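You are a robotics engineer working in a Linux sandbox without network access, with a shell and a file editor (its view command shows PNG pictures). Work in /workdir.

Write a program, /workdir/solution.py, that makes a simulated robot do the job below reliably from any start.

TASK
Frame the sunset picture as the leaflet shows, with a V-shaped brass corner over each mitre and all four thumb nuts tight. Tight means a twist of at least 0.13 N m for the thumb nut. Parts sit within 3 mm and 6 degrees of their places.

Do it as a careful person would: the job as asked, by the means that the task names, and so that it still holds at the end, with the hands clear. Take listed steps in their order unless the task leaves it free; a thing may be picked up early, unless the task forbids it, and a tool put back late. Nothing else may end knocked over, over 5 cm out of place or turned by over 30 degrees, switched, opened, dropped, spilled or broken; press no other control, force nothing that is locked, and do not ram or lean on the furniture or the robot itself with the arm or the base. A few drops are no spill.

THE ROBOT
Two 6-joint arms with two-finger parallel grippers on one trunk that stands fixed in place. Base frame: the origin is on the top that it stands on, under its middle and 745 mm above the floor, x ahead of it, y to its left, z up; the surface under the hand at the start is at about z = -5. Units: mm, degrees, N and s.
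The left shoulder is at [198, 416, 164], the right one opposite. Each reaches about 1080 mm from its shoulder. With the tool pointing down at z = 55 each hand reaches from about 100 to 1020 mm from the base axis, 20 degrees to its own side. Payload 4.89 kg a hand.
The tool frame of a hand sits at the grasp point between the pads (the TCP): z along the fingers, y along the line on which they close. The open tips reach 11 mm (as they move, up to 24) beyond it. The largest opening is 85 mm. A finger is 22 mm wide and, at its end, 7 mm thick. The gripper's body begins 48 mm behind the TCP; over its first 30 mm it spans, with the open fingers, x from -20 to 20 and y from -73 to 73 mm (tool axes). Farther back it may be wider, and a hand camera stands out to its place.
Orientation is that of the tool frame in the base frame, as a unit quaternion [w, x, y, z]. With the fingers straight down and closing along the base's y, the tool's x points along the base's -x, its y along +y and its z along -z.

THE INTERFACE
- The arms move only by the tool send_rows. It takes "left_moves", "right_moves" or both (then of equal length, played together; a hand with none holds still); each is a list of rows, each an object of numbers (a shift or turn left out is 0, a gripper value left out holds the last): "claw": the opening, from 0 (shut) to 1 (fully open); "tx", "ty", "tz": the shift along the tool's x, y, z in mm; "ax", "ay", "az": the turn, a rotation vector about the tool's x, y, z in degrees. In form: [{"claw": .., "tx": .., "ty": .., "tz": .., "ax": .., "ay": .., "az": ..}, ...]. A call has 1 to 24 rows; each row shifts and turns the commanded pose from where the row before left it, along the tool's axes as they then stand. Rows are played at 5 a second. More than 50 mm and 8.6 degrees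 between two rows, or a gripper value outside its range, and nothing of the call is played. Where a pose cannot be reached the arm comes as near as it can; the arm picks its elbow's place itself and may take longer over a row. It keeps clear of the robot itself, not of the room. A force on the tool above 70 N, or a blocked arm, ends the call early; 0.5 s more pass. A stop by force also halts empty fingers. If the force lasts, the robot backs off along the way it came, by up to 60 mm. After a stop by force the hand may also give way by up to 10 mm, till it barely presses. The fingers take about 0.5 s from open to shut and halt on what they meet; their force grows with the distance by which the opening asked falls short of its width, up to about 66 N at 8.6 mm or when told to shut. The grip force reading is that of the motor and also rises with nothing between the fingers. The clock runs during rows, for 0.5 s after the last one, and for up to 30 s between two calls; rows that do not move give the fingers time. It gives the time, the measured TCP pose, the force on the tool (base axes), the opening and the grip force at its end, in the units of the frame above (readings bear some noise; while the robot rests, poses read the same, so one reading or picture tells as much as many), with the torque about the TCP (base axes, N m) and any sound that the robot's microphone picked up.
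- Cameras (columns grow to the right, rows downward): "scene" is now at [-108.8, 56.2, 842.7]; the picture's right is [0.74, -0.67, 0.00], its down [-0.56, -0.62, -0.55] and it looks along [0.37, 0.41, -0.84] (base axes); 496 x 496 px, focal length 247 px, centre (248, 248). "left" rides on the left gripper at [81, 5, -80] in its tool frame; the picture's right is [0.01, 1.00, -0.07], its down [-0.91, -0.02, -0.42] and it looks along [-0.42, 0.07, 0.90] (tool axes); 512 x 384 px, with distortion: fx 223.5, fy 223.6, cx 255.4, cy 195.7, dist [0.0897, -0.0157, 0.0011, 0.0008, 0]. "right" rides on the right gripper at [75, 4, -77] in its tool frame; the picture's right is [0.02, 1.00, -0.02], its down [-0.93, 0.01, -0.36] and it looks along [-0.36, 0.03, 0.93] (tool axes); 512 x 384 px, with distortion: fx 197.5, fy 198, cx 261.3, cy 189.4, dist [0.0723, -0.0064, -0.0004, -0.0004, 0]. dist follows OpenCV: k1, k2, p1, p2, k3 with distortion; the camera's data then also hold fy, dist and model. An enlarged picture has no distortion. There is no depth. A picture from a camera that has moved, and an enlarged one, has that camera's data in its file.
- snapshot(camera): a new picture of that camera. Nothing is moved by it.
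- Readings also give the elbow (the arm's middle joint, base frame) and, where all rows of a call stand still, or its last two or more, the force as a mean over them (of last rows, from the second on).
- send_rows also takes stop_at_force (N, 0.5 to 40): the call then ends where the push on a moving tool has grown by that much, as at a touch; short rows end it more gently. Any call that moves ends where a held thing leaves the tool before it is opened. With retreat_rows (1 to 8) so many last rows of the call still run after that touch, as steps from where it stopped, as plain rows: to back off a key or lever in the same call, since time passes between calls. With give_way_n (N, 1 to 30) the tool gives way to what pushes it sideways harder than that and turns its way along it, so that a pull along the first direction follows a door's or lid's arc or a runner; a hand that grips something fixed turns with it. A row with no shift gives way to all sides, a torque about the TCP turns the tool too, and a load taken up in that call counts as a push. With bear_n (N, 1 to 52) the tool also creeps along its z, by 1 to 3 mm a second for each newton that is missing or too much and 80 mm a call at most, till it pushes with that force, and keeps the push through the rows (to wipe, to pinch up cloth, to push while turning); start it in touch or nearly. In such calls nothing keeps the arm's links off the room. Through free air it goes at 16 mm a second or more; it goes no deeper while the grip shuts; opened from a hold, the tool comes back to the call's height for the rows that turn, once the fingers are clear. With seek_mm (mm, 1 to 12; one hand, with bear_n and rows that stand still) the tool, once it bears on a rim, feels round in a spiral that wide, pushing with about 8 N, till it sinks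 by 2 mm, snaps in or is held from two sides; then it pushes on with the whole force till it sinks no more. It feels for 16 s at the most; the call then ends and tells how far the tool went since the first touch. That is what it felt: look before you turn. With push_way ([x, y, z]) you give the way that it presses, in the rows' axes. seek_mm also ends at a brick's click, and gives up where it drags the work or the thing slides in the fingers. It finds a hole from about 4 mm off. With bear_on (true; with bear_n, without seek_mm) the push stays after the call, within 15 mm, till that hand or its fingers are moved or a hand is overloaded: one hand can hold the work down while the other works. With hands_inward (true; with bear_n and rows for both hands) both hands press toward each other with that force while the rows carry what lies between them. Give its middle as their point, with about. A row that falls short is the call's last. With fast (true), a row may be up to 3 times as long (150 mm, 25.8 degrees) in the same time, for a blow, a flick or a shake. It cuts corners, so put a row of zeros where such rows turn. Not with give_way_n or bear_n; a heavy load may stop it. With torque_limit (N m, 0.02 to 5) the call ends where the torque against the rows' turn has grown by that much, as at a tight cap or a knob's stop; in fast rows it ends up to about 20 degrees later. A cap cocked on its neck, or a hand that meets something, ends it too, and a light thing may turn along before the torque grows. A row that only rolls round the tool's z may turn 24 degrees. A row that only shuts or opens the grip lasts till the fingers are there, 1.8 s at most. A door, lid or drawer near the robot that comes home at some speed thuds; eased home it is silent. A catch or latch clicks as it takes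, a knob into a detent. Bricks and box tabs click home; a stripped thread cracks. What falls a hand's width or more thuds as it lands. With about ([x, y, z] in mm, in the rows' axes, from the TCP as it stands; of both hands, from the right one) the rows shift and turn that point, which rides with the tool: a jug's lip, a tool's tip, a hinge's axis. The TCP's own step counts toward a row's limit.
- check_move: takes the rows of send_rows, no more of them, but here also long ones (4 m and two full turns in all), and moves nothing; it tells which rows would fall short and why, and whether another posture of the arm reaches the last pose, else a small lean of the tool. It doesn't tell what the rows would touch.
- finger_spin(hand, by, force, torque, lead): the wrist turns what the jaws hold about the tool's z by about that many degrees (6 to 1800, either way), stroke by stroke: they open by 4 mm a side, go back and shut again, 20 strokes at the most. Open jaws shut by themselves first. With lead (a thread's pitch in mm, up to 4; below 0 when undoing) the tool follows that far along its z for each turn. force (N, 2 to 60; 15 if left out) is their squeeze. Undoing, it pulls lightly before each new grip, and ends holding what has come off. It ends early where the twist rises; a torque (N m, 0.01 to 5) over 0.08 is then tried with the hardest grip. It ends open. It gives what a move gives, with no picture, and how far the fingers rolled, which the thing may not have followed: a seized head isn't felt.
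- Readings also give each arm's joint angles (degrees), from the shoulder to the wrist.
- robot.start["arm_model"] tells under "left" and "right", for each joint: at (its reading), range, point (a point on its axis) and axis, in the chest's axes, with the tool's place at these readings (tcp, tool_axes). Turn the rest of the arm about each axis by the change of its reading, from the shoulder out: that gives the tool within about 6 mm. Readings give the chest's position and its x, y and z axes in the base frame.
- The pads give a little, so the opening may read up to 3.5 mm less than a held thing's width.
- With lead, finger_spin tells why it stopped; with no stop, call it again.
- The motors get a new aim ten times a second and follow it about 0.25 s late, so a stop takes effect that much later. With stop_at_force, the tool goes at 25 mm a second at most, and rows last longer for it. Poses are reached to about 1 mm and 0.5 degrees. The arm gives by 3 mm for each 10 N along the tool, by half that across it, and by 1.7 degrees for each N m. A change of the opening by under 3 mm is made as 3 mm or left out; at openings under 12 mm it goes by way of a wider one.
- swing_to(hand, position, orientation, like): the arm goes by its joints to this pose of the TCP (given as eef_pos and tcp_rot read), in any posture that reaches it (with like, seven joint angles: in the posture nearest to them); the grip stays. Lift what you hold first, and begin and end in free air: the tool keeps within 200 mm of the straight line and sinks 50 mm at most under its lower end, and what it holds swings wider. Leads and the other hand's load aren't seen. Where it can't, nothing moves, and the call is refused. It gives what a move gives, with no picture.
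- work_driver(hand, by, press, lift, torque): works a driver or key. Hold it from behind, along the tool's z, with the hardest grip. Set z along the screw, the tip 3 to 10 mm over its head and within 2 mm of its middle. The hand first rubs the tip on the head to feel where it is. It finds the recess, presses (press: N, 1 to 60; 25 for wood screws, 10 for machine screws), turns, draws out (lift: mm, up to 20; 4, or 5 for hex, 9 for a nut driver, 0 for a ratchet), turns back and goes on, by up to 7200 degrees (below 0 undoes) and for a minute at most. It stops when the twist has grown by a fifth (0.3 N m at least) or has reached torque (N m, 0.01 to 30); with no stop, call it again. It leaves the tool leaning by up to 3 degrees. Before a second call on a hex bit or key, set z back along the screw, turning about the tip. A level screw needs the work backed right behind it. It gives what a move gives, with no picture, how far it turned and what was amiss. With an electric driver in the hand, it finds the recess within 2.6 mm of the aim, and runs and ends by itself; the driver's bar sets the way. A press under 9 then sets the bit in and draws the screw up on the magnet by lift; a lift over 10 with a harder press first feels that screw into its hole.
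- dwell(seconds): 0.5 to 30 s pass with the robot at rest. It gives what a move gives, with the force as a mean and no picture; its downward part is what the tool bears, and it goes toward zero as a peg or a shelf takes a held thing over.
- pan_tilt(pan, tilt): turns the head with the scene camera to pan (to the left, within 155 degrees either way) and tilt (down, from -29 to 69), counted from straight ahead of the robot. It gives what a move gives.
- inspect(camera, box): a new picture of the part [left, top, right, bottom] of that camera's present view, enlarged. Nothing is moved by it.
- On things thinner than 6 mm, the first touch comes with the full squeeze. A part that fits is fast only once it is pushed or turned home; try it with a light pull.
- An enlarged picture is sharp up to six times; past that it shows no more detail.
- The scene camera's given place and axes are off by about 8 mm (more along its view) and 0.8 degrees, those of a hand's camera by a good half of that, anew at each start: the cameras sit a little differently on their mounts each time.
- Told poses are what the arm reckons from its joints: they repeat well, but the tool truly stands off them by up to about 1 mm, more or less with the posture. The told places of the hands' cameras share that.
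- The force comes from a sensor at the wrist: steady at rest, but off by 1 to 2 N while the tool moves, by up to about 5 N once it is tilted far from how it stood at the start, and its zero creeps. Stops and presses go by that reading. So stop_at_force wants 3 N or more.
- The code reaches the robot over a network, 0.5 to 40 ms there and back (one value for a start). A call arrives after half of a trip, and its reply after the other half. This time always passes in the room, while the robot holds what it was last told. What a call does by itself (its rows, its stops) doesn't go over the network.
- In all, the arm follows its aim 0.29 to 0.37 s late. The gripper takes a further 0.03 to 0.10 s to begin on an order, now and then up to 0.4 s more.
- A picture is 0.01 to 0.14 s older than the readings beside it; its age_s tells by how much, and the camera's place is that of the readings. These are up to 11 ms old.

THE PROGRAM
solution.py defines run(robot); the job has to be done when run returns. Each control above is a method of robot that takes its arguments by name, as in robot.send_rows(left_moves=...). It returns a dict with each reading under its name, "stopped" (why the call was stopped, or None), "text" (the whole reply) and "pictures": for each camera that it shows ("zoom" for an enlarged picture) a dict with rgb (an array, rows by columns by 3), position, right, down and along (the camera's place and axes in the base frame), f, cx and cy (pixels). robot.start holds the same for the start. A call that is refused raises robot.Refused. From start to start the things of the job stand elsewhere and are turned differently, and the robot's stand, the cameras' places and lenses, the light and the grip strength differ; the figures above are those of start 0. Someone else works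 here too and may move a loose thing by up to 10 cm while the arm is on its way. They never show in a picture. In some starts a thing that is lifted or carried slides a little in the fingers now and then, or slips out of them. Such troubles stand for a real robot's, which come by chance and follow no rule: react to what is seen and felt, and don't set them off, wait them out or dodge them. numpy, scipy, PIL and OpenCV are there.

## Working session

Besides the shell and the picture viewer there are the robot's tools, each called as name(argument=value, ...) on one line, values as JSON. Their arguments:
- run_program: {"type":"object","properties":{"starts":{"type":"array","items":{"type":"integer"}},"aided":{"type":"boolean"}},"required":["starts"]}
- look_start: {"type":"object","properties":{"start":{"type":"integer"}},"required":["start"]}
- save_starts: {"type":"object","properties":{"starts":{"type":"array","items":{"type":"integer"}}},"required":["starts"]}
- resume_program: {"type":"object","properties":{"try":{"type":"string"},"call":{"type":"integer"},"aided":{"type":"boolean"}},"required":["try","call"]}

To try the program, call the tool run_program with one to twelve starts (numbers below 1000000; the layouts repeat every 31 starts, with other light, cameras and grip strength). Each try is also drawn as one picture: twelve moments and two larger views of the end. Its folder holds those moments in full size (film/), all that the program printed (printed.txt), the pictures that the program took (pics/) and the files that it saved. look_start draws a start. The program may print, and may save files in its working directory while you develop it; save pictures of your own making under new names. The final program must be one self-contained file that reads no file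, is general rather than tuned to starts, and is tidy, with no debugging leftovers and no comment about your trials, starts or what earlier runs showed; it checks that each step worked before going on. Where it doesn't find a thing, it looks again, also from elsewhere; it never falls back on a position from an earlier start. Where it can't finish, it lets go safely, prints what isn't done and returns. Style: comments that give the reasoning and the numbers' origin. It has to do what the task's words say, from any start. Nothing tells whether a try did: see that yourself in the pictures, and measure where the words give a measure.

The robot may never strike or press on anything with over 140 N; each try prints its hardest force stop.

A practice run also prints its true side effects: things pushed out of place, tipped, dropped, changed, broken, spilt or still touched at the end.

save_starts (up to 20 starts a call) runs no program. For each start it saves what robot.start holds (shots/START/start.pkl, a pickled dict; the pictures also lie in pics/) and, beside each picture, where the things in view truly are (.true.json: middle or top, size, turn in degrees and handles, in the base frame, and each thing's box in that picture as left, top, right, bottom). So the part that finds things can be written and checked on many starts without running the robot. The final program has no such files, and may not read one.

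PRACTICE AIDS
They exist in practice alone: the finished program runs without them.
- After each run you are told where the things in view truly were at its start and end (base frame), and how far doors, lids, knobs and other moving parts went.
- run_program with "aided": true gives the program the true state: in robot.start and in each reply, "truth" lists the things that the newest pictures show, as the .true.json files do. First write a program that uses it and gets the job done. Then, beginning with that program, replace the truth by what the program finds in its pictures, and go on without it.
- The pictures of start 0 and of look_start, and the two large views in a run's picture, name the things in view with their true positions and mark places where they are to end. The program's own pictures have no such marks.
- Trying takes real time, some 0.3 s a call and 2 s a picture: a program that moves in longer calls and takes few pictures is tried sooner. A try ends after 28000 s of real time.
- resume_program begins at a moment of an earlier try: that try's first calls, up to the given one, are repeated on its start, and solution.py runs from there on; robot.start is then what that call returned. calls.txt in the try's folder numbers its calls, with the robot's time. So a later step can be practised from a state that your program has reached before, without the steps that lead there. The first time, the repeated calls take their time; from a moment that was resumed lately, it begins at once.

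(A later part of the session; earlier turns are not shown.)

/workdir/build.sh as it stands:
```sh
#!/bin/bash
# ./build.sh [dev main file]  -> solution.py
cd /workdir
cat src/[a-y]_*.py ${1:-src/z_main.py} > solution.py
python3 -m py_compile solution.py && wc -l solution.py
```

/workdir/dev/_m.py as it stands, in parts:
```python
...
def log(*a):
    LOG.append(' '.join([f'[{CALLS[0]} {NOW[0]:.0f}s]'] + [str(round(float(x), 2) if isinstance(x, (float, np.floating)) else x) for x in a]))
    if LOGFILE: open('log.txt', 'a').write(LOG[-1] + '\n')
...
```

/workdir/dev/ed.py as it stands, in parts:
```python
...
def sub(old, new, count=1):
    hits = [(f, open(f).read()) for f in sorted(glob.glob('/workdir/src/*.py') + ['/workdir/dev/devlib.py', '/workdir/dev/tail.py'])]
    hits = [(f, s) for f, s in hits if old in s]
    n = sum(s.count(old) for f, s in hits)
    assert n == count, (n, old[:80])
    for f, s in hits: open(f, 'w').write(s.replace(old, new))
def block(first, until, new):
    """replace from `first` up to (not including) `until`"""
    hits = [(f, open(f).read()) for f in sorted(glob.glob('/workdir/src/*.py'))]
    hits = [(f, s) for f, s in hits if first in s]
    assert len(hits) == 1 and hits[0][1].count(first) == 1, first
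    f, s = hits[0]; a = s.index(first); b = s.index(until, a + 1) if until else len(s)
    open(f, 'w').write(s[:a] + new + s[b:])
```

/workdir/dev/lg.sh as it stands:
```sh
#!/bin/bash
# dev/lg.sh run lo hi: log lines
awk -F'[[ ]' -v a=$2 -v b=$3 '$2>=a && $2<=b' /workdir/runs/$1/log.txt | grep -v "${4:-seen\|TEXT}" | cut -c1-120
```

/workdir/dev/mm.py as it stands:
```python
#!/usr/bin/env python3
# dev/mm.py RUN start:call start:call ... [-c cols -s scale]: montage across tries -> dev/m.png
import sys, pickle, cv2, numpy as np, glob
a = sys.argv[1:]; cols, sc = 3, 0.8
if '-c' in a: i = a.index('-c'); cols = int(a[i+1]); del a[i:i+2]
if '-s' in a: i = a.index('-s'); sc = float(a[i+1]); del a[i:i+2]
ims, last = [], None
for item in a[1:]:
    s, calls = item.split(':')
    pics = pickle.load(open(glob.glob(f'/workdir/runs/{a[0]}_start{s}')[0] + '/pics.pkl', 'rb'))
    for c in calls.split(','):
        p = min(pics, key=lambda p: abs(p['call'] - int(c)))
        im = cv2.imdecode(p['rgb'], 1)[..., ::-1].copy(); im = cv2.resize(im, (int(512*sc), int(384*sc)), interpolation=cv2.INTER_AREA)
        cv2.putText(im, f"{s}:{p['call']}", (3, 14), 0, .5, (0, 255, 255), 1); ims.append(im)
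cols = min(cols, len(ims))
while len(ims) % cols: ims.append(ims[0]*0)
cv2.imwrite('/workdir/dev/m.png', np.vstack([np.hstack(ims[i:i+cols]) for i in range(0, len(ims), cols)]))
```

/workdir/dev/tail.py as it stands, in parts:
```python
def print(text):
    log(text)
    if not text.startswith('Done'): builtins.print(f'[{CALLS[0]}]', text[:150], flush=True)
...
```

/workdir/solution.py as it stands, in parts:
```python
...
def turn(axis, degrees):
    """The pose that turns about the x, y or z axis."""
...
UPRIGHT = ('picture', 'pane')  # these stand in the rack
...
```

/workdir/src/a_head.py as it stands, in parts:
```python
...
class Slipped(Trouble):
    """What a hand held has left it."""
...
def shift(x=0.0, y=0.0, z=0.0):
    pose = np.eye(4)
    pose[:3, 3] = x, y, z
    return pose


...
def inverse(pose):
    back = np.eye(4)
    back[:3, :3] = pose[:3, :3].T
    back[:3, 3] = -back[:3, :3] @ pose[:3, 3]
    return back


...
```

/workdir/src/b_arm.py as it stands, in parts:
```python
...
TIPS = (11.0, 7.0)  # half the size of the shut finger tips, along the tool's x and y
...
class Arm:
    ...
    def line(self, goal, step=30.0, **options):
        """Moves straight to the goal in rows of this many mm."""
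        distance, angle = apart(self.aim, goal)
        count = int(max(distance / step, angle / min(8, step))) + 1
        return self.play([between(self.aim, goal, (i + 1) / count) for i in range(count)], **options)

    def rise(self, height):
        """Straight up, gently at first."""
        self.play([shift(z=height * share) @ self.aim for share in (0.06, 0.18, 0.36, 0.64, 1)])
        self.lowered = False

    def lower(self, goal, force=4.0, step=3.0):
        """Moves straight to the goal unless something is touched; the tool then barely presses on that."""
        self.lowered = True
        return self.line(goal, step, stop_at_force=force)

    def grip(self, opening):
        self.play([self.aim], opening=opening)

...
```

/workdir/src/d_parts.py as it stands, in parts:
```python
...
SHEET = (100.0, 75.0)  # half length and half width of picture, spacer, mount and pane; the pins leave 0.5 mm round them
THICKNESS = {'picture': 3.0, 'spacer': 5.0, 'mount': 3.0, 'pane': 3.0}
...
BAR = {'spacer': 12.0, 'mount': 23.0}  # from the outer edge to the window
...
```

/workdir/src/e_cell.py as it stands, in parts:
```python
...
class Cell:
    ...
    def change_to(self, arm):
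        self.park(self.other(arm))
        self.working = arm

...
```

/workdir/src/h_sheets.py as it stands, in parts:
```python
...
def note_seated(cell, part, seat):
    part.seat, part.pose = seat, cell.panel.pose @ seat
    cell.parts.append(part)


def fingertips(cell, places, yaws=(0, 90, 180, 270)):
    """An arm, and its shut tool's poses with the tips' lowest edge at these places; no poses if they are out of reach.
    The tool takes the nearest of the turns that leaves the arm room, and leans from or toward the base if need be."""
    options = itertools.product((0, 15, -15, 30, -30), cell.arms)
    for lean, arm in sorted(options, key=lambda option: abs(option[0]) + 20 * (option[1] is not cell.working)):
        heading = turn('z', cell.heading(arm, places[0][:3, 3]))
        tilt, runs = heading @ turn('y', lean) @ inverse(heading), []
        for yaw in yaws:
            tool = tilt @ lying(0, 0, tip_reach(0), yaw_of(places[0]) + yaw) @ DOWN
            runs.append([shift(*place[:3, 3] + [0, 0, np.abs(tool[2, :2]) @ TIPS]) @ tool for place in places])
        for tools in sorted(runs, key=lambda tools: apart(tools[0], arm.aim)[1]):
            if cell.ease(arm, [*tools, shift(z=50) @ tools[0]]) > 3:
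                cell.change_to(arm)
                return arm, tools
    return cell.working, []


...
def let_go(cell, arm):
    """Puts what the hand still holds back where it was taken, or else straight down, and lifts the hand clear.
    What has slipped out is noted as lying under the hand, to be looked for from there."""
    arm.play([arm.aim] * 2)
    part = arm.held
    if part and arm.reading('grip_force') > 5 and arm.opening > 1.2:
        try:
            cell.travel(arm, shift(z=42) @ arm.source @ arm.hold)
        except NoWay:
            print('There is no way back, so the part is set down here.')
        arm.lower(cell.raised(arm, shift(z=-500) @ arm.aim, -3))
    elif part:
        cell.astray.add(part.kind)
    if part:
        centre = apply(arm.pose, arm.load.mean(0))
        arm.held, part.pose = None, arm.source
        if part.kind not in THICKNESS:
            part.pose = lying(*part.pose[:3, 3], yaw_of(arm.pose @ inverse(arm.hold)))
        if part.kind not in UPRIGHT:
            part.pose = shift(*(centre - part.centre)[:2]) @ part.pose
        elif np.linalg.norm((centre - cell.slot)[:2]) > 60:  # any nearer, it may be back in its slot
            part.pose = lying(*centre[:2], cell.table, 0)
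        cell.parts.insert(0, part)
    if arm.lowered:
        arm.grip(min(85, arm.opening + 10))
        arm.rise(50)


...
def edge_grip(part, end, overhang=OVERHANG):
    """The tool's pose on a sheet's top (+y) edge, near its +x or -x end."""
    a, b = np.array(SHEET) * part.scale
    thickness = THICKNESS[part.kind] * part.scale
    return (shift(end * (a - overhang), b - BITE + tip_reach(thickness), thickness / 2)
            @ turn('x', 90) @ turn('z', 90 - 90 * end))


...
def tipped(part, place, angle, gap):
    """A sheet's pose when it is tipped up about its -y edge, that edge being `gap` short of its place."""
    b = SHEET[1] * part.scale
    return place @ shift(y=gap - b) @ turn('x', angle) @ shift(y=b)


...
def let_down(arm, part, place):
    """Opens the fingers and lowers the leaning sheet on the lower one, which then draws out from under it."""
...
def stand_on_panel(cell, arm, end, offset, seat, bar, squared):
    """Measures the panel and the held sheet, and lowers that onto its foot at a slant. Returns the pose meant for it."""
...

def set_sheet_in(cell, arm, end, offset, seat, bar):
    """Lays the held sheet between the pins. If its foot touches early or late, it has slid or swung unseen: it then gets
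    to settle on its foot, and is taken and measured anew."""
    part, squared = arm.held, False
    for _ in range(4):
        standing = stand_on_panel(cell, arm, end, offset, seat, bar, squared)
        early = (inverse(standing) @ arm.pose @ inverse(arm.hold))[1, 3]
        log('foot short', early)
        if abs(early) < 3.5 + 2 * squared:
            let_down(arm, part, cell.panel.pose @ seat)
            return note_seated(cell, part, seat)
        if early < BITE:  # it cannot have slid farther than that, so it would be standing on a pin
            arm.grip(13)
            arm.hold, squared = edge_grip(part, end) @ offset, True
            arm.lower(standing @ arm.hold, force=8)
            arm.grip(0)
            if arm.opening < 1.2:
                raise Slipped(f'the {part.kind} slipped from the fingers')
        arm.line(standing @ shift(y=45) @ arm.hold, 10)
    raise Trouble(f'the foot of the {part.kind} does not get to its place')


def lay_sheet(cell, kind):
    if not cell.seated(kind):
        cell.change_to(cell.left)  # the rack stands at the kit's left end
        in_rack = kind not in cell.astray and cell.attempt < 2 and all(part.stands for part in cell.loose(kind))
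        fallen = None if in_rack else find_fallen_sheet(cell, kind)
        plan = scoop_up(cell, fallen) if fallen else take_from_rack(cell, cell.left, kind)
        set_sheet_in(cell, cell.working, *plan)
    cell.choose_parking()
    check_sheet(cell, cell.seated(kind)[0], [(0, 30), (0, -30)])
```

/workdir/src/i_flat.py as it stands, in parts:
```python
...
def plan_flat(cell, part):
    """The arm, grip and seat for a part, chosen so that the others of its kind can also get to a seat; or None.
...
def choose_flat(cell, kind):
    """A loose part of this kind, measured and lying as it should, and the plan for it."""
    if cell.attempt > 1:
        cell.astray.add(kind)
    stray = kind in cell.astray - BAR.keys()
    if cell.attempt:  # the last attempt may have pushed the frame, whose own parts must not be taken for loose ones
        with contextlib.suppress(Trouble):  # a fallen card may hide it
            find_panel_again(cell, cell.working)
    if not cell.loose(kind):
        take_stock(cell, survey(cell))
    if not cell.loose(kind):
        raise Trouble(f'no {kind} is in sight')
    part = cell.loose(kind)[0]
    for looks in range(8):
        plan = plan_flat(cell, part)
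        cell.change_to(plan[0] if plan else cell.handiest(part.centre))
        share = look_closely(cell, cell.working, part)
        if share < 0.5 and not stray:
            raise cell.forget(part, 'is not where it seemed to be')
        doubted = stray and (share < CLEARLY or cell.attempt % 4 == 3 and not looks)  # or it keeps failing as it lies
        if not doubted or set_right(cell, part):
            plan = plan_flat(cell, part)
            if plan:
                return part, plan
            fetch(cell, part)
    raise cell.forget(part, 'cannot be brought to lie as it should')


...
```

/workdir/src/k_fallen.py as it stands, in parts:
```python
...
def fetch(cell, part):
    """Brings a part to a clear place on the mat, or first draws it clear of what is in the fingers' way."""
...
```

```bash
cd /workdir; cat src/l_sheetfall.py
```

```text
# ---------------------------------------------------------------------------------------------------------------------
# A picture or pane that has fallen, or rides on the pins, mostly has an edge in the air. The lower finger goes under
# that and tips the sheet up till both fingers can shut on it.

def find_fallen_sheet(cell, kind):
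    """The sheet as it lies near where it was lost, or None if it may be standing in the rack."""
    last = (cell.loose(kind) or [Part(kind, shift(*cell.slot) @ turn('x', 90), cell.scale)])[0]
    part, pictures = Part(kind, lying(*last.centre[:2], cell.table, 50 * cell.attempt), cell.scale), []
    window = polygon(rectangle(*np.array(SHEET) - BAR['mount'])[::-1], THICKNESS['mount']).scaled(cell.scale)
    cell.astray.add(kind)
    for height, aside in ((400, (90, 0, 0)), (260, (0, 60, 0))):
        for side in (-1, 1):
            for picture in cell.view(cell.left, apply(part.pose, side * np.array(aside)), height):
                pictures.append(show_tint(cell, picture) if kind == 'pane' else picture)
        marks = [(0.45, part.pose)]
        for _, pose in candidates(cell, pictures, kind, part.centre)[:20]:
            pose, share = fit_pose(pictures, part.outline, pose, [5] * 6, (8, 5, 3, 2), tolerance=1.2)
            outer, inner = (best_supported(pictures, outline, [pose])[0] for outline in (part.outline, window))
            marks.append(((share + outer) / 2 - 0.7 * inner, pose))  # the mount is of the same size, but has a window
        mark, part.pose = best_first(marks)[0]
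        log('fallen', kind, P(part.pose), mark)
    if mark < 0.55:  # sheets reach 0.65 or more, look-alikes 0.47
        if last.stands:
            return None
        raise Trouble(f'the {kind} is not in sight')
    if kind == 'picture' and sum(shows_print(cell, picture, part) for picture in pictures) < 0:
        part.pose = turned_over(part)
    cell.parts = [other for other in cell.parts if other.kind != kind] + [part]
    return part


def scoop_up(cell, part):
    """Takes a lying sheet by a long edge. Returns the end, the tool's offset, the seat and the bar for laying it."""
    opening, holds = 50.0, []

    def tools_for(pose, end, offset, slant):
        upper = pose if pose[2, 2] > 0 else turned_over(Part(part.kind, pose, part.scale))
        tool = tipped(part, upper, slant, 0) @ inverse(upper) @ pose @ edge_grip(part, end) @ offset
        return functools.partial(finger_under, part, upper, tool, opening)

    faces = [part.pose] + [turned_over(part)] * (part.kind == 'pane')
    for face, yaw, end, slant in itertools.product(faces, (0, 180), (1, -1), (20, 28, 38, 50)):
        pose = face @ turn('z', yaw)
        for bite, aside in itertools.product(np.arange(BITE, 5, -2), (0, 10, -10)):  # 5 mm would not hold the pane
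            tool_at = tools_for(pose, end, shift(x=aside), slant)
            if min(hand_room(cell, part, tool_at(0, gap, bite), opening) for gap in (0, 12, 24)) > 0.5:
                tools = [tool_at(0, 0, bite), tool_at(0, 24, bite), shift(z=40) @ tool_at(slant - 8, 0, bite)]
                cost = (BITE - bite) / 2 + (90 - tilt_of(tools[0])) / 3  # the edge may slide off a steep pad
                holds += [(cell.ease(arm, tools), cost, arm, pose, end, shift(x=aside), slant, bite) for arm in cell.arms]
                break
    try:
        (arm, part.pose, end, offset, slant, bite), seat, bar = plan_sheet(cell, part, holds)
    except Trouble:
        shove(cell, part)
        raise
    tool_at = tools_for(part.pose, end, offset, slant)
    outside = tool_at(0, bite + 6, bite)
    cell.change_to(arm)
    cell.travel(arm, shift(z=40) @ outside, opening)
    if arm.lower(outside, force=3):
        bite -= (arm.pose[2, 3] + 0.5 - outside[2, 3]) / np.sin(np.radians(slant))
    log('scoop', arm.name, end, slant, tilt_of(arm.pose), bite)
    if bite < 4:
        raise Trouble(f'there is no room for a finger under the {part.kind}')
    # Shutting, the lower finger tips it by the last 9 degrees.
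    arm.play([tool_at(0, gap, bite) for gap in np.linspace(bite + 6, -3, 9)]
             + [tool_at(angle, -3, bite) for angle in range(slant - 8)], stop_at_force=15)
    offset = offset @ shift(z=bite - BITE)
    width = THICKNESS[part.kind] * part.scale + 2  # the pins may hold it askew in the fingers
    take_up(cell, arm, part, width, arm.aim @ inverse(edge_grip(part, end) @ offset))
    return end, offset, seat, bar
```

```bash
cd /workdir; cp -r src old/src_ctx13; python - <<'EOF'
exec(open('dev/ed.py').read())
block("def set_sheet_in(","def lay_sheet(",'''def square_up(cell, arm, end, offset, seat, bar):
    """Stands the held sheet upright on the panel, with its ends between pin and stud. It settles on its foot between the
    opened fingers and is then taken anew. Returns the tool's new offset."""
    part, place = arm.held, cell.panel.pose @ seat
    gap = SHEET[1] + bar * (SHEET[1] - BAR['spacer']) + THICKNESS[part.kind] / 2
    tool = tipped(part, place, 90, gap * cell.scale) @ edge_grip(part, end)
    arm.line(shift(z=55) @ tool @ offset, 15)
    arm.lower(shift(z=-12) @ tool @ offset, force=3)
    early = max(0, (arm.pose - tool @ offset)[2, 3])
    # If it has swung, it stands on its far corner, and would drop out of open fingers. So it is pressed round about that.
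    arm.lower(shift(*early * (0.8 * end * place[:3, 0] - [0, 0, 1])) @ arm.aim, force=15)
    log('square', early, (arm.pose - tool @ offset)[2, 3], arm.force)
    offset = shift(*-offset[:3, 3]) @ offset
    arm.grip(13)
    arm.hold = edge_grip(part, end) @ offset
    arm.lower(shift(z=(tool - arm.aim)[2, 3]) @ arm.aim, force=8)
    arm.grip(0)
    if arm.opening < 1.2:
        raise Slipped(f'the {part.kind} slipped from the fingers')
    arm.rise(45)
    return offset


def set_sheet_in(cell, arm, end, offset, seat, bar):
    """Lays the held sheet between the pins. If its foot touches early or late, it has slid or swung unseen."""
    part = arm.held
    for squared in range(4):
        standing = stand_on_panel(cell, arm, end, offset, seat, bar, squared)
        early = (inverse(standing) @ arm.pose @ inverse(arm.hold))[1, 3]
        log('foot short', early)
        if abs(early) < (3.5, 5.5, 5.5, np.inf)[squared]:
            break
        arm.line(standing @ shift(y=55) @ arm.hold, 10)
        offset = square_up(cell, arm, end, offset, seat, bar)
    let_down(arm, part, cell.panel.pose @ seat)
    note_seated(cell, part, seat)


''')
sub("        except NoWay:\n            print('There is no way back","        except (NoWay, Blocked):\n            print('There is no way back",1)
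sub("""            runs.append([shift(*place[:3, 3] + [0, 0, np.abs(tool[2, :2]) @ TIPS]) @ tool for place in places])
""","""            lowest = np.clip(-8 * tool[2, :2], -1, 1) * TIPS
            runs.append([shift(*place[:3, 3]) @ tool @ shift(*-lowest) for place in places])
""",1)
sub("""    stray = kind in cell.astray - BAR.keys()
    if cell.attempt:""","""    if cell.attempt:""",1)
sub("""        plan = plan_flat(cell, part)
        cell.change_to(plan[0] if plan""","""        plan, stray = plan_flat(cell, part), kind in cell.astray - BAR.keys()
        cell.change_to(plan[0] if plan""",1)
sub("""                return part, plan
            fetch(cell, part)
""","""                return part, plan
            cell.astray.add(kind)  # it may tip over as it is fetched
            fetch(cell, part)
""",1)
EOF
cat dev/ed.py; cat dev/tail.py | head -60; cat dev/b.sh; ls dev/*.py | tr '\n' ' '
```

```text
import glob
def sub(old, new, count=1):
    hits = [(f, open(f).read()) for f in sorted(glob.glob('/workdir/src/*.py') + ['/workdir/dev/devlib.py', '/workdir/dev/tail.py'])]
    hits = [(f, s) for f, s in hits if old in s]
    n = sum(s.count(old) for f, s in hits)
    assert n == count, (n, old[:80])
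    for f, s in hits: open(f, 'w').write(s.replace(old, new))
def block(first, until, new):
    """replace from `first` up to (not including) `until`"""
    hits = [(f, open(f).read()) for f in sorted(glob.glob('/workdir/src/*.py'))]
    hits = [(f, s) for f, s in hits if first in s]
    assert len(hits) == 1 and hits[0][1].count(first) == 1, first
    f, s = hits[0]; a = s.index(first); b = s.index(until, a + 1) if until else len(s)
    open(f, 'w').write(s[:a] + new + s[b:])

def print(text):
    log(text)
    if not text.startswith('Done'): builtins.print(f'[{CALLS[0]}]', text[:150], flush=True)
def run(robot):
    global LOGFILE
    LOGFILE = True; index = -1
    try:
        if RESUME: cell = load(robot, f'/workdir/runs/{RESUME[0]}/state_{RESUME[1]}.pkl')
        else: cell = Cell(robot); START[0] = dict(robot.start, pictures={k: dict(v, rgb=None) for k, v in robot.start['pictures'].items()})
        if RESUME and len(RESUME) > 2:
            kind, x, y, CALLS[0] = RESUME[2:]; cell.astray.add(kind); part = cell.loose(kind)[0]; part.pose = lying(x, y, cell.table, yaw_of(part.pose))
            for a in cell.left, cell.right: a.reset_aim()
            cell.working = max((cell.left, cell.right), key=lambda a: np.abs(a.joints - a.parking).max())
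        for index, step in list(enumerate(STEPS))[RESUME[1] if RESUME else 0:LAST]:
            save(cell, index); log('STEP', index, step[0])
            if not carry_out(cell, *step): print(f'NOT DONE from step {index}'); break
        else: save(cell, index + 1); log('STEP', index + 1)
        if cell.panel: cell.attempt = 0; cell.view(cell.working, cell.panel.pose[:3, 3], 230); log('final panel', P(cell.panel.pose), cell.scale)
        carry_out(cell, 'taking the hands clear', lambda cell: cell.park(cell.working))
    except Exception: builtins.print(traceback.format_exc()[-700:])
    builtins.print(f'end step {index} sim {NOW[0]:.0f} real {time.time() - T0:.0f} cpu {time.process_time():.0f}')
    dump()
#!/bin/bash
# dev/b.sh [last step] [attempts] [resume dir] [resume step]
cd /workdir; { cat src/z_main.py dev/devlib.py dev/tail.py; echo "LAST = ${1:-99}"; echo "ATTEMPTS = ${2:-4}"; if [ -n "$3" ]; then echo "RESUME = ('$3', $4)"; grep "STEP $4\b" runs/$3/log.txt >&2; else echo "RESUME = None"; fi; } > dev/_m.py; ./build.sh dev/_m.py
dev/_m.py dev/aim.py dev/aim2.py dev/aimdata.py dev/ba.py dev/ba2.py dev/dat.py dev/devlib.py dev/drops.py dev/ed.py dev/ev.py dev/fits.py dev/geo.py dev/geo2.py dev/inject.py dev/lay.py dev/lib0.py dev/m1.py dev/m2.py dev/m3.py dev/mkthings.py dev/mm.py dev/mont.py dev/off.py dev/p5.py dev/p6.py dev/p7.py dev/p8.py dev/pp.py dev/probe1.py dev/show.py dev/showdata.py dev/sil.py dev/sim.py dev/slides.py dev/slips.py dev/t1.py dev/t10.py dev/t11.py dev/t12.py dev/t2.py dev/t20.py dev/t21.py dev/t22.py dev/t23.py dev/t24.py dev/t25.py dev/t26.py dev/t27.py dev/t28.py dev/t29.py dev/t3.py dev/t30.py dev/t31.py dev/t32.py dev/t33.py dev/t34.py dev/t35.py dev/t36.py dev/t37.py dev/t4.py dev/t40.py dev/t40b.py dev/t41.py dev/t42.py dev/t43.py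 dev/t44.py dev/t45.py dev/t46.py dev/t47.py dev/t48.py dev/t49.py dev/t4b.py dev/t5.py dev/t50.py dev/t51.py dev/t52.py dev/t53.py dev/t54.py dev/t55.py dev/t6.py dev/t60.py dev/t61.py dev/t62.py dev/t63.py dev/t64.py dev/t65.py dev/t7.py dev/t8.py dev/t9.py dev/tab.py dev/tail.py dev/tr.py dev/v0.py dev/why.py 
```

```bash
cd /workdir; python - <<'EOF'
exec(open('dev/ed.py').read())
sub("offset = shift(*-offset[:3, 3]) @ offset","offset = shift(z=-offset[2, 3]) @ offset",1)
EOF
cat > dev/swing.py <<'EOF'
_take_up = take_up; RNG = [None]
def take_up(cell, arm, part, width, pose):
    if part.kind not in UPRIGHT or not part.stands: return _take_up(cell, arm, part, width, pose)
    if RNG[0] is None: RNG[0] = np.random.default_rng(int(abs(sum(START[0]['pictures']['scene']['position'])) * 10))
    angle, slide = RNG[0].choice([-11, -8, -7, -5, -3, 4]), RNG[0].choice([0, 3, 6])
    hold = inverse(pose) @ arm.aim
    arm.line(arm.aim @ shift(z=15) @ turn('y', angle) @ shift(z=-15 - slide)); builtins.print('inject', part.kind, angle, slide); log('inject', angle, slide)
    _take_up(cell, arm, part, width, pose)
    arm.hold = hold
EOF
{ cat src/z_main.py dev/devlib.py dev/tail.py dev/swing.py; echo "LAST = 7; ATTEMPTS = 4; RESUME = None"; } > dev/_m.py; ./build.sh dev/_m.py; grep -n "force_square\|FORCE" solution.py | head; python dev/sim.py 3 2>&1 | tail -3 | cut -c1-200; { cat src/z_main.py dev/devlib.py dev/tail.py dev/swing.py; echo "LAST = 7; ATTEMPTS = 4; RESUME = None"; } > dev/_m.py; ./build.sh dev/_m.py; python -c "import ast;ast.parse(open('solution.py').read())"
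```

```text
2820 solution.py
3 4s 115 leaflet=101@2 sheet=77@1 arm=78@1  ['17']    ['2: the picture slipped from the fingers.', '2: the picture is not in sight.', 'FAILED']
2820 solution.py
```

run_program(starts=[391,372,375,385,400,401,402,403], aided=true)

```text
start 391: the program ran to its end; ended at 516 s after 300 calls; force stops 0; side effects: none; picture: runs/050_start391/film.png
truly, at the start (base frame, mm): frame back panel middle [300.0, 128.0, 19.0], turned -75.0 degrees; sunset picture middle [262.0, 581.0, 78.0], turned 7.0 degrees; black spacer middle [240.0, 402.0, 3.0], turned -83.0 degrees; cream window mount middle [410.0, 401.0, 7.0], turned -82.0 degrees; long frame rail middle [347.0, -43.0, 6.0], turned 19.0 degrees; short frame rail middle [328.0, -118.0, 6.0], turned -161.0 degrees; long frame rail middle [347.0, -173.0, 6.0], turned -169.0 degrees; short frame rail middle [119.0, -8.0, 6.0], turned 94.0 degrees; brass corner middle [247.0, -317.0, 8.0], turned -82.0 degrees; brass corner middle [333.0, -303.0, 8.0], turned 111.0 degrees; brass corner middle [417.0, -285.0, 8.0], turned 134.0 degrees; brass corner middle [494.0, -276.0, 8.0], turned 118.0 degrees; thumb nut middle [395.0, 591.0, 1.0], turned 175.0 degrees; thumb nut middle [437.0, 107.0, 1.0], turned 44.0 degrees; thumb nut middle [557.0, -230.0, 1.0], turned -61.0 degrees; thumb nut middle [480.0, 96.0, 1.0], turned 76.0 degrees
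truly, at the end (base frame, mm): frame back panel middle [368.0, 66.0, 19.0], turned -69.0 degrees; sunset picture middle [367.0, 66.0, 10.0], turned -69.0 degrees; black spacer middle [246.0, 410.0, 3.0], turned -83.0 degrees; cream window mount middle [410.0, 402.0, 7.0], turned -82.0 degrees; long frame rail middle [367.0, -71.0, 6.0], turned 21.0 degrees; short frame rail middle [328.0, -118.0, 6.0], turned -161.0 degrees; long frame rail middle [347.0, -173.0, 6.0], turned -169.0 degrees; short frame rail middle [119.0, -8.0, 6.0], turned 94.0 degrees; brass corner middle [247.0, -317.0, 8.0], turned -82.0 degrees; brass corner middle [333.0, -303.0, 8.0], turned 111.0 degrees; brass corner middle [417.0, -285.0, 8.0], turned 134.0 degrees; brass corner middle [494.0, -276.0, 8.0], turned 118.0 degrees; thumb nut middle [466.0, 112.0, 1.0], turned 57.0 degrees; thumb nut middle [557.0, -230.0, 1.0], turned -61.0 degrees; thumb nut middle [480.0, 96.0, 1.0], turned 76.0 degrees
inject picture -7 0
[162] Trouble with the spacer: the spacer does not go down.
[186] Trouble with the spacer: the fingers missed the spacer.
[233] Trouble with the spacer: the back panel cannot be measured.
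[288] Trouble with the spacer: the spacer does not go down.
[294] NOT DONE from step 4
end step 4 sim 516 real 683 cpu 97

start 372: the program ran to its end; ended at 515 s after 301 calls; force stops 0; side effects: none; picture: runs/050_start372/film.png
truly, at the start (base frame, mm): frame back panel middle [211.0, 660.0, 21.0], turned 88.0 degrees; sunset picture middle [259.0, 1066.0, 80.0], turned -178.0 degrees; black spacer middle [193.0, 929.0, 4.0], turned -80.0 degrees; cream window mount middle [367.0, 912.0, 9.0], turned -83.0 degrees; clear pane middle [257.0, 1113.0, 80.0], turned -178.0 degrees; long frame rail middle [309.0, 315.0, 7.0], turned -177.0 degrees; short frame rail middle [282.0, 366.0, 7.0], turned 6.0 degrees; long frame rail middle [316.0, 440.0, 7.0], turned 14.0 degrees; short frame rail middle [269.0, 488.0, 7.0], turned -174.0 degrees; brass corner middle [245.0, 212.0, 10.0], turned -75.0 degrees; brass corner middle [318.0, 231.0, 10.0], turned -74.0 degrees; brass corner middle [393.0, 258.0, 10.0], turned 91.0 degrees; brass corner middle [471.0, 276.0, 10.0], turned 104.0 degrees; thumb nut middle [356.0, 710.0, 2.0], turned -148.0 degrees; thumb nut middle [340.0, 595.0, 2.0], turned -86.0 degrees; thumb nut middle [377.0, 777.0, 2.0], turned -45.0 degrees
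truly, at the end (base frame, mm): frame back panel middle [205.0, 668.0, 21.0], turned 86.0 degrees; sunset picture middle [205.0, 668.0, 11.0], turned -95.0 degrees; cream window mount middle [205.0, 668.0, 19.0], turned 86.0 degrees; clear pane middle [204.0, 668.0, 23.0], turned 86.0 degrees; long frame rail middle [309.0, 315.0, 7.0], turned -177.0 degrees; short frame rail middle [282.0, 366.0, 7.0], turned 6.0 degrees; long frame rail middle [316.0, 440.0, 7.0], turned 14.0 degrees; short frame rail middle [269.0, 488.0, 7.0], turned -174.0 degrees; brass corner middle [245.0, 212.0, 10.0], turned -75.0 degrees; brass corner middle [318.0, 231.0, 10.0], turned -74.0 degrees; brass corner middle [393.0, 258.0, 10.0], turned 91.0 degrees; brass corner middle [471.0, 276.0, 10.0], turned 104.0 degrees; thumb nut middle [436.0, 702.0, 2.0], turned 47.0 degrees; thumb nut middle [356.0, 710.0, 2.0], turned -148.0 degrees; thumb nut middle [340.0, 595.0, 2.0], turned -86.0 degrees; thumb nut middle [377.0, 777.0, 2.0], turned -45.0 degrees
truly, parts that move: light switch rocker turns from -7 (shut) to 7 (open) degrees: 7 at the start, 7 to 7 on the way, 7 at the end
inject picture -11 0
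[170] Trouble with the window mount: the left hand has met something.
[172] Trouble letting go: the left arm: stopped in row 6 (left hand): the held thing left the tool; the commanded pose is now the measured one.
[212] Trouble with the window mount: the mount does not go down.
inject pane -11 0
end step 6 sim 514 real 723 cpu 72

start 375: the program ran to its end; ended at 430 s after 240 calls; force stops 0; side effects: none; picture: runs/050_start375/film.png
truly, at the start (base frame, mm): frame back panel middle [268.0, 107.0, 18.0], turned -90.0 degrees; sunset picture middle [293.0, 548.0, 73.0], turned 2.0 degrees; black spacer middle [307.0, 415.0, 6.0], turned -79.0 degrees; cream window mount middle [497.0, 419.0, 7.0], turned -95.0 degrees; long frame rail middle [350.0, -46.0, 5.0], turned 3.0 degrees; short frame rail middle [334.0, -182.0, 5.0], turned -6.0 degrees; long frame rail middle [360.0, -96.0, 5.0], turned 1.0 degrees; short frame rail middle [113.0, -76.0, 5.0], turned -85.0 degrees; brass corner middle [190.0, -298.0, 9.0], turned -82.0 degrees; brass corner middle [269.0, -297.0, 9.0], turned -74.0 degrees; brass corner middle [352.0, -296.0, 9.0], turned -77.0 degrees; brass corner middle [445.0, -297.0, 9.0], turned -90.0 degrees; thumb nut middle [471.0, 67.0, 1.0], turned 93.0 degrees; thumb nut middle [392.0, 195.0, 1.0], turned -40.0 degrees; thumb nut middle [397.0, 57.0, 1.0], turned -128.0 degrees; framing leaflet middle [619.0, 74.0, 121.0], turned -88.0 degrees
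truly, at the end (base frame, mm): frame back panel middle [268.0, 107.0, 18.0], turned -90.0 degrees; sunset picture middle [267.0, 107.0, 9.0], turned -90.0 degrees; black spacer middle [267.0, 107.0, 13.0], turned -90.0 degrees; cream window mount middle [268.0, 106.0, 16.0], turned -90.0 degrees; clear pane middle [267.0, 106.0, 19.0], turned -90.0 degrees; long frame rail middle [350.0, -46.0, 5.0], turned 3.0 degrees; short frame rail middle [334.0, -182.0, 5.0], turned -6.0 degrees; long frame rail middle [360.0, -96.0, 5.0], turned 1.0 degrees; short frame rail middle [113.0, -76.0, 5.0], turned -85.0 degrees; brass corner middle [190.0, -298.0, 9.0], turned -82.0 degrees; brass corner middle [269.0, -297.0, 9.0], turned -74.0 degrees; brass corner middle [352.0, -296.0, 9.0], turned -77.0 degrees; brass corner middle [445.0, -297.0, 9.0], turned -90.0 degrees; thumb nut middle [392.0, 195.0, 1.0], turned -40.0 degrees; thumb nut middle [397.0, 57.0, 1.0], turned -128.0 degrees
truly, parts that move: light switch rocker turns from -7 (shut) to 7 (open) degrees: 7 at the start, 7 to 7 on the way, 7 at the end
inject picture -7 6
inject pane 4 0
end step 6 sim 430 real 561 cpu 52

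start 385: the program ran to its end; ended at 491 s after 273 calls; force stops 0; side effects: none; picture: runs/050_start385/film.png
truly, at the start (base frame, mm): frame back panel middle [292.0, 380.0, 16.0], turned -93.0 degrees; sunset picture middle [312.0, 823.0, 72.0], turned -1.0 degrees; black spacer middle [312.0, 699.0, 6.0], turned -89.0 degrees; cream window mount middle [491.0, 662.0, 5.0], turned -105.0 degrees; clear pane middle [312.0, 867.0, 72.0], turned -1.0 degrees; long frame rail middle [330.0, 191.0, 3.0], turned 2.0 degrees; short frame rail middle [32.0, 218.0, 3.0], turned 81.0 degrees; long frame rail middle [353.0, 133.0, 3.0], turned 177.0 degrees; short frame rail middle [306.0, 90.0, 3.0], turned -6.0 degrees; brass corner middle [112.0, -9.0, 7.0], turned -94.0 degrees; brass corner middle [188.0, -10.0, 7.0], turned -93.0 degrees; brass corner middle [261.0, -9.0, 7.0], turned 66.0 degrees; brass corner middle [347.0, -10.0, 7.0], turned 63.0 degrees; thumb nut middle [476.0, 495.0, -1.0], turned -54.0 degrees; thumb nut middle [423.0, 462.0, -1.0], turned 115.0 degrees; thumb nut middle [485.0, 333.0, -1.0], turned 174.0 degrees
truly, at the end (base frame, mm): frame back panel middle [279.0, 382.0, 16.0], turned -95.0 degrees; sunset picture middle [279.0, 382.0, 7.0], turned -95.0 degrees; black spacer middle [280.0, 382.0, 11.0], turned -94.0 degrees; cream window mount middle [279.0, 381.0, 15.0], turned 85.0 degrees; clear pane middle [279.0, 382.0, 18.0], turned -95.0 degrees; long frame rail middle [330.0, 191.0, 3.0], turned 2.0 degrees; short frame rail middle [32.0, 218.0, 3.0], turned 81.0 degrees; long frame rail middle [353.0, 133.0, 3.0], turned 177.0 degrees; short frame rail middle [306.0, 90.0, 3.0], turned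 -6.0 degrees; brass corner middle [112.0, -9.0, 7.0], turned -94.0 degrees; brass corner middle [188.0, -10.0, 7.0], turned -93.0 degrees; brass corner middle [261.0, -9.0, 7.0], turned 66.0 degrees; brass corner middle [347.0, -10.0, 7.0], turned 63.0 degrees; thumb nut middle [476.0, 495.0, -1.0], turned -54.0 degrees; thumb nut middle [423.0, 462.0, -1.0], turned 115.0 degrees; thumb nut middle [485.0, 333.0, -1.0], turned 174.0 degrees
inject picture -3 0
[177] Trouble with the window mount: the left arm: stopped in row 7 (left hand): the held thing left the tool; the commanded pose is now the measured one.
inject pane -5 6
end step 6 sim 491 real 633 cpu 75

start 400: the program ran to its end; ended at 416 s after 246 calls; force stops 0; side effects: none; picture: runs/050_start400/film.png
truly, at the start (base frame, mm): frame back panel middle [272.0, 236.0, 20.0], turned -11.0 degrees; sunset picture middle [382.0, 646.0, 75.0], turned -6.0 degrees; black spacer middle [344.0, 482.0, 11.0], turned -98.0 degrees; cream window mount middle [531.0, 514.0, 10.0], turned -96.0 degrees; clear pane middle [386.0, 690.0, 75.0], turned -6.0 degrees; long frame rail middle [349.0, -42.0, 7.0], turned -5.0 degrees; short frame rail middle [300.0, 87.0, 7.0], turned -13.0 degrees; long frame rail middle [352.0, 11.0, 7.0], turned -2.0 degrees; short frame rail middle [246.0, -115.0, 7.0], turned -6.0 degrees; brass corner middle [115.0, -226.0, 10.0], turned 106.0 degrees; brass corner middle [191.0, -215.0, 10.0], turned -98.0 degrees; brass corner middle [274.0, -198.0, 10.0], turned 95.0 degrees; brass corner middle [357.0, -181.0, 10.0], turned 93.0 degrees; thumb nut middle [377.0, 362.0, 3.0], turned 133.0 degrees; thumb nut middle [492.0, -23.0, 3.0], turned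 60.0 degrees; thumb nut middle [438.0, 184.0, 3.0], turned -124.0 degrees
truly, at the end (base frame, mm): frame back panel middle [272.0, 238.0, 20.0], turned -11.0 degrees; sunset picture middle [273.0, 238.0, 11.0], turned 168.0 degrees; black spacer middle [272.0, 238.0, 15.0], turned 168.0 degrees; cream window mount middle [272.0, 238.0, 18.0], turned 169.0 degrees; clear pane middle [273.0, 238.0, 21.0], turned 169.0 degrees; long frame rail middle [349.0, -42.0, 7.0], turned -5.0 degrees; short frame rail middle [300.0, 87.0, 7.0], turned -13.0 degrees; long frame rail middle [352.0, 11.0, 7.0], turned -2.0 degrees; short frame rail middle [246.0, -115.0, 7.0], turned -6.0 degrees; brass corner middle [115.0, -226.0, 10.0], turned 106.0 degrees; brass corner middle [191.0, -215.0, 10.0], turned -98.0 degrees; brass corner middle [274.0, -198.0, 10.0], turned 95.0 degrees; brass corner middle [357.0, -181.0, 10.0], turned 93.0 degrees; thumb nut middle [377.0, 362.0, 3.0], turned 133.0 degrees; thumb nut middle [438.0, 184.0, 3.0], turned -124.0 degrees
inject picture 4 3
inject pane -3 3
end step 6 sim 416 real 545 cpu 52

start 401: the program ran to its end; ended at 627 s after 330 calls; force stops 0; side effects: none; picture: runs/050_start401/film.png
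truly, at the start (base frame, mm): frame back panel middle [242.0, 21.0, 21.0], turned 174.0 degrees; sunset picture middle [379.0, 433.0, 77.0], turned 173.0 degrees; black spacer middle [457.0, 275.0, 11.0], turned 80.0 degrees; cream window mount middle [287.0, 273.0, 10.0], turned 94.0 degrees; long frame rail middle [462.0, -493.0, 8.0], turned -22.0 degrees; short frame rail middle [334.0, -176.0, 8.0], turned 2.0 degrees; long frame rail middle [315.0, -311.0, 8.0], turned 171.0 degrees; short frame rail middle [311.0, -241.0, 8.0], turned 179.0 degrees; brass corner middle [244.0, -377.0, 10.0], turned -93.0 degrees; brass corner middle [330.0, -388.0, 10.0], turned -95.0 degrees; brass corner middle [403.0, -402.0, 10.0], turned -81.0 degrees; thumb nut middle [436.0, 19.0, 4.0], turned 106.0 degrees; thumb nut middle [482.0, 88.0, 4.0], turned 103.0 degrees; light switch rocker middle [765.0, 247.0, 450.0], turned to 7.0 degrees (shut -7.0, open 7.0); framing leaflet middle [633.0, -109.0, 129.0], turned -97.0 degrees; mount rest middle [397.0, 265.0, 2.0], turned -109.0 degrees
truly, at the end (base frame, mm): frame back panel middle [241.0, 19.0, 21.0], turned 174.0 degrees; sunset picture middle [241.0, 20.0, 12.0], turned 174.0 degrees; black spacer middle [241.0, 20.0, 16.0], turned -6.0 degrees; cream window mount middle [241.0, 20.0, 19.0], turned -6.0 degrees; clear pane middle [241.0, 19.0, 22.0], turned 174.0 degrees; long frame rail middle [462.0, -493.0, 8.0], turned -22.0 degrees; short frame rail middle [334.0, -176.0, 8.0], turned 2.0 degrees; long frame rail middle [315.0, -311.0, 8.0], turned 171.0 degrees; short frame rail middle [311.0, -241.0, 8.0], turned 179.0 degrees; brass corner middle [168.0, -360.0, 10.0], turned 62.0 degrees; brass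 corner middle [244.0, -377.0, 10.0], turned -93.0 degrees; brass corner middle [330.0, -388.0, 10.0], turned -95.0 degrees; brass corner middle [403.0, -402.0, 10.0], turned -81.0 degrees; thumb nut middle [436.0, 19.0, 4.0], turned 106.0 degrees; thumb nut middle [153.0, -126.0, 4.0], turned 159.0 degrees
truly, parts that move: light switch rocker turns from -7 (shut) to 7 (open) degrees: 7 at the start, 7 to 7 on the way, 7 at the end
inject picture -7 6
inject pane -7 3
[222] Trouble with the pane: the left arm: stopped in row 5 (left hand): the held thing left the tool; the commanded pose is now the measured one.
inject pane -5 6
[281] Trouble with the pane: the pane does not lie flat on the panel.
end step 6 sim 627 real 833 cpu 98

start 402: the program ran to its end; ended at 436 s after 243 calls; force stops 0; side effects: none; picture: runs/050_start402/film.png
truly, at the start (base frame, mm): frame back panel middle [328.0, 44.0, 22.0], turned -81.0 degrees; sunset picture middle [277.0, 483.0, 78.0], turned 6.0 degrees; black spacer middle [205.0, 278.0, 13.0], turned -90.0 degrees; cream window mount middle [392.0, 315.0, 12.0], turned -100.0 degrees; clear pane middle [282.0, 438.0, 78.0], turned 6.0 degrees; long frame rail middle [371.0, -252.0, 9.0], turned 6.0 degrees; short frame rail middle [354.0, -156.0, 9.0], turned 5.0 degrees; long frame rail middle [410.0, -200.0, 9.0], turned 3.0 degrees; short frame rail middle [423.0, -327.0, 9.0], turned 1.0 degrees; brass corner middle [226.0, -404.0, 12.0], turned -79.0 degrees; brass corner middle [306.0, -396.0, 12.0], turned -79.0 degrees; brass corner middle [395.0, -400.0, 12.0], turned -83.0 degrees; brass corner middle [474.0, -391.0, 12.0], turned -88.0 degrees; thumb nut middle [451.0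, 182.0, 5.0], turned 43.0 degrees; thumb nut middle [479.0, -103.0, 5.0], turned -18.0 degrees; framing leaflet middle [644.0, -9.0, 134.0], turned -84.0 degrees
truly, at the end (base frame, mm): frame back panel middle [330.0, 45.0, 22.0], turned -82.0 degrees; sunset picture middle [330.0, 45.0, 13.0], turned 98.0 degrees; black spacer middle [330.0, 46.0, 17.0], turned -82.0 degrees; cream window mount middle [329.0, 45.0, 21.0], turned -81.0 degrees; clear pane middle [330.0, 45.0, 23.0], turned 98.0 degrees; long frame rail middle [371.0, -252.0, 9.0], turned 6.0 degrees; short frame rail middle [354.0, -156.0, 9.0], turned 5.0 degrees; long frame rail middle [410.0, -200.0, 9.0], turned 3.0 degrees; short frame rail middle [423.0, -327.0, 9.0], turned 1.0 degrees; brass corner middle [226.0, -404.0, 12.0], turned -79.0 degrees; brass corner middle [306.0, -396.0, 12.0], turned -79.0 degrees; brass corner middle [395.0, -400.0, 12.0], turned -83.0 degrees; thumb nut middle [201.0, -34.0, 5.0], turned 125.0 degrees; thumb nut middle [451.0, 182.0, 5.0], turned 43.0 degrees; thumb nut middle [159.0, -149.0, 5.0], turned -176.0 degrees; thumb nut middle [479.0, -103.0, 5.0], turned -18.0 degrees
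truly, parts that move: door lever turns from 0 (shut) to 40 (open) degrees: -0 at the start, -0 to -0 on the way, -0 at the end
inject picture 4 0
inject pane 4 6
end step 6 sim 436 real 582 cpu 53

start 403: the program ran to its end; ended at 425 s after 257 calls; force stops 0; side effects: none; picture: runs/050_start403/film.png
truly, at the start (base frame, mm): frame back panel middle [211.0, 660.0, 21.0], turned 88.0 degrees; sunset picture middle [259.0, 1066.0, 80.0], turned -178.0 degrees; black spacer middle [193.0, 929.0, 4.0], turned -80.0 degrees; cream window mount middle [367.0, 912.0, 9.0], turned -83.0 degrees; clear pane middle [257.0, 1113.0, 80.0], turned -178.0 degrees; long frame rail middle [310.0, 315.0, 7.0], turned -177.0 degrees; short frame rail middle [282.0, 366.0, 7.0], turned 6.0 degrees; long frame rail middle [316.0, 440.0, 7.0], turned 14.0 degrees; short frame rail middle [269.0, 488.0, 7.0], turned -174.0 degrees; brass corner middle [245.0, 212.0, 10.0], turned -75.0 degrees; brass corner middle [319.0, 231.0, 10.0], turned -74.0 degrees; brass corner middle [393.0, 258.0, 10.0], turned 91.0 degrees; brass corner middle [471.0, 276.0, 10.0], turned 104.0 degrees; thumb nut middle [436.0, 702.0, 2.0], turned 47.0 degrees; thumb nut middle [356.0, 709.0, 2.0], turned -148.0 degrees; thumb nut middle [340.0, 595.0, 2.0], turned -86.0 degrees
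truly, at the end (base frame, mm): frame back panel middle [211.0, 660.0, 21.0], turned 88.0 degrees; sunset picture middle [211.0, 660.0, 11.0], turned -93.0 degrees; black spacer middle [211.0, 660.0, 15.0], turned 88.0 degrees; cream window mount middle [211.0, 660.0, 19.0], turned -92.0 degrees; clear pane middle [210.0, 661.0, 22.0], turned 88.0 degrees; long frame rail middle [310.0, 315.0, 7.0], turned -177.0 degrees; short frame rail middle [282.0, 366.0, 7.0], turned 6.0 degrees; long frame rail middle [316.0, 440.0, 7.0], turned 14.0 degrees; short frame rail middle [269.0, 488.0, 7.0], turned -174.0 degrees; brass corner middle [245.0, 212.0, 10.0], turned -75.0 degrees; brass corner middle [319.0, 231.0, 10.0], turned -74.0 degrees; brass corner middle [393.0, 258.0, 10.0], turned 91.0 degrees; brass corner middle [471.0, 276.0, 10.0], turned 104.0 degrees; thumb nut middle [436.0, 702.0, 2.0], turned 47.0 degrees; thumb nut middle [356.0, 709.0, 2.0], turned -148.0 degrees; thumb nut middle [340.0, 595.0, 2.0], turned -86.0 degrees
truly, parts that move: light switch rocker turns from -7 (shut) to 7 (open) degrees: 7 at the start, 7 to 7 on the way, 7 at the end
inject picture -5 6
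[119] Trouble with the spacer: the fingers met something beside the spacer.
inject pane -5 3
end step 6 sim 425 real 596 cpu 52
```

```bash
cd /workdir; for s in 391 372 375 385 400 401 402 403; do echo -n "$s: "; grep -h "inject\|foot short\|square" runs/050_start$s/log.txt | sed -e 's/^\[[^]]*\] //' -e 's/foot short/F/' -e 's/\[.*//' -e 's/inject/| I/' -e 's/square/S/'| tr '\n' ' '; echo; done; dev/lg.sh 050_start391 118 294 | grep -v wiggle | cut -c1-100; python dev/mm.py 050 391:124,127,130,133,139,176,179,182 2>&1 | tail -2
```

```text
391: | I -7 0 F 0.1 
372: | I -11 0 F 26.04 S 26.64 17.84  F 2.67 | I -11 0 F 23.8 S 27.98 3.68  F 1.56 
375: | I -7 6 F 8.82 S 22.53 6.43  F 0.63 | I 4 0 F 1.0 
385: | I -3 0 F 2.36 | I -5 6 F 6.27 S 17.12 6.32  F -3.08 
400: | I 4 3 F 5.46 S 7.2 7.6  F -0.95 | I -3 3 F 2.06 
401: | I -7 6 F 10.64 S 23.91 6.41  F 1.8 | I -7 3 | I -5 6 F 13.39 S 15.01 9.71  F 3.49 F -2.44 
402: | I 4 0 F 2.9 | I 4 6 F 6.68 S 9.49 9.39  F -1.92 
403: | I -5 6 F 8.89 S 18.87 6.67  F -0.99 | I -5 3 F 4.03 S 16.01 3.81  F 3.93 
[118 216s] Done: the picture.
[118 216s] STEP 3 finding the pane
[122 221s] rack [265.1 558.7  -5.4   7.3   0. ] 0.65
[122 221s] Done: finding the pane.
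[122 221s] STEP 4 the spacer
[122 221s] plan spacer left lean 15 [4.48]
[128 228s] measure spacer [ 1.76 -8.41 -3.03 -9.27  7.26  3.03] 0.61
[128 228s] plan spacer left lean 15 [4.47]
[131 233s] measure spacer [ 0.79  1.07  0.   -0.   -0.    0.14] 0.65
[134 235s] measure spacer [ 0.06  0.05  0.   -0.    0.    0.01] 0.76
[136 239s] grip spacer 12.3 12.34
[139 241s] in hand [ 1.2   0.61 -1.76 -0.24  7.86 -0.01] 0.72
[145 248s] panel [ 0.13 -1.19 -0.64] 0.67
[148 252s] panel [-16.52 -11.86   0.42] 0.9
[154 260s] panel [ 0.37 -0.29 -0.33] 0.66
[155 261s] in hand [ -0.85   0.07  -0.18   1.13 -10.8   -0.24] 0.71
[158 266s] short 24.54 [-1.   0.2  1.3]
[162 281s] Trouble with the spacer: the spacer does not go down.
[171 295s] panel [-17.33  -9.06   1.81] 0.99
[171 295s] plan spacer left lean 15 [4.47]
[177 303s] measure spacer [-14.58  -1.41  -6.95   7.36  -3.89   1.04] 0.7
[177 303s] plan spacer left lean 15 [4.49]
[180 309s] measure spacer [ 0.01  1.06  0.   -0.   -0.   -0.16] 0.5
[183 312s] measure spacer [ 0.04  0.23 -0.    0.   -0.   -0.03] 0.68
[186 316s] grip spacer 0.0 12.34
[186 316s] Trouble with the spacer: the fingers missed the spacer.
[192 323s] panel [ 0.02  0.   -0.01] 0.99
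[192 323s] plan spacer left lean 15 [4.48]
[204 346s] measure spacer [  0.59 -11.74   4.03  -1.56  -3.17   1.5 ] 0.75
[204 346s] plan spacer left lean 15 [4.5]
[207 360s] measure spacer [ 0.29  1.18  0.   -0.   -0.   -0.01] 0.59
[210 363s] measure spacer [-0.06  0.1  -0.    0.   -0.   -0.03] 0.78
[212 366s] grip spacer 12.3 12.34
[215 368s] in hand [ 1.19  0.45  0.35 -0.42 10.36  0.07] 0.67
[221 375s] panel [ 0.44 -1.17 -0.01] 0.48
[224 379s] panel [-35.48 -11.71   0.65] 0.73
[230 386s] panel [-1.65 -2.36 -1.51] 0.33
[233 390s] panel [-31.44 -17.14   3.87] 0.82
[233 390s] Trouble with the spacer: the back panel cannot be measured.
[243 410s] panel [ 0.27  0.34 -0.01] 0.85
[243 410s] plan spacer left lean 15 [4.5]
[250 422s] measure spacer [ 0.4   1.43  2.8  -4.31  0.04 -0.5 ] 0.63
[250 422s] plan spacer left lean 15 [3.3]
[253 437s] measure spacer [ 0.36  0.67  0.   -0.    0.    0.08] 0.79
[256 440s] measure spacer [ 0.15  0.1   0.   -0.    0.   -0.02] 0.89
[258 443s] grip spacer 12.3 12.34
[263 448s] in hand [ 0.68  0.63  0.01 -0.2   0.    0.09] 0.76
[269 455s] panel [1.1  0.41 0.07] 0.56
[273 463s] panel [-0.09 -0.14 -0.02] 0.87
[280 475s] panel [1.37 0.64 0.03] 0.56
[281 476s] in hand [-0.97  0.01  0.04  2.14  0.   -0.13] 0.97
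[284 480s] short 30.52 [-0.8 -0.2  0.8]
[288 494s] Trouble with the spacer: the spacer does not go down.
[294 506s] NOT DONE from step 4
```

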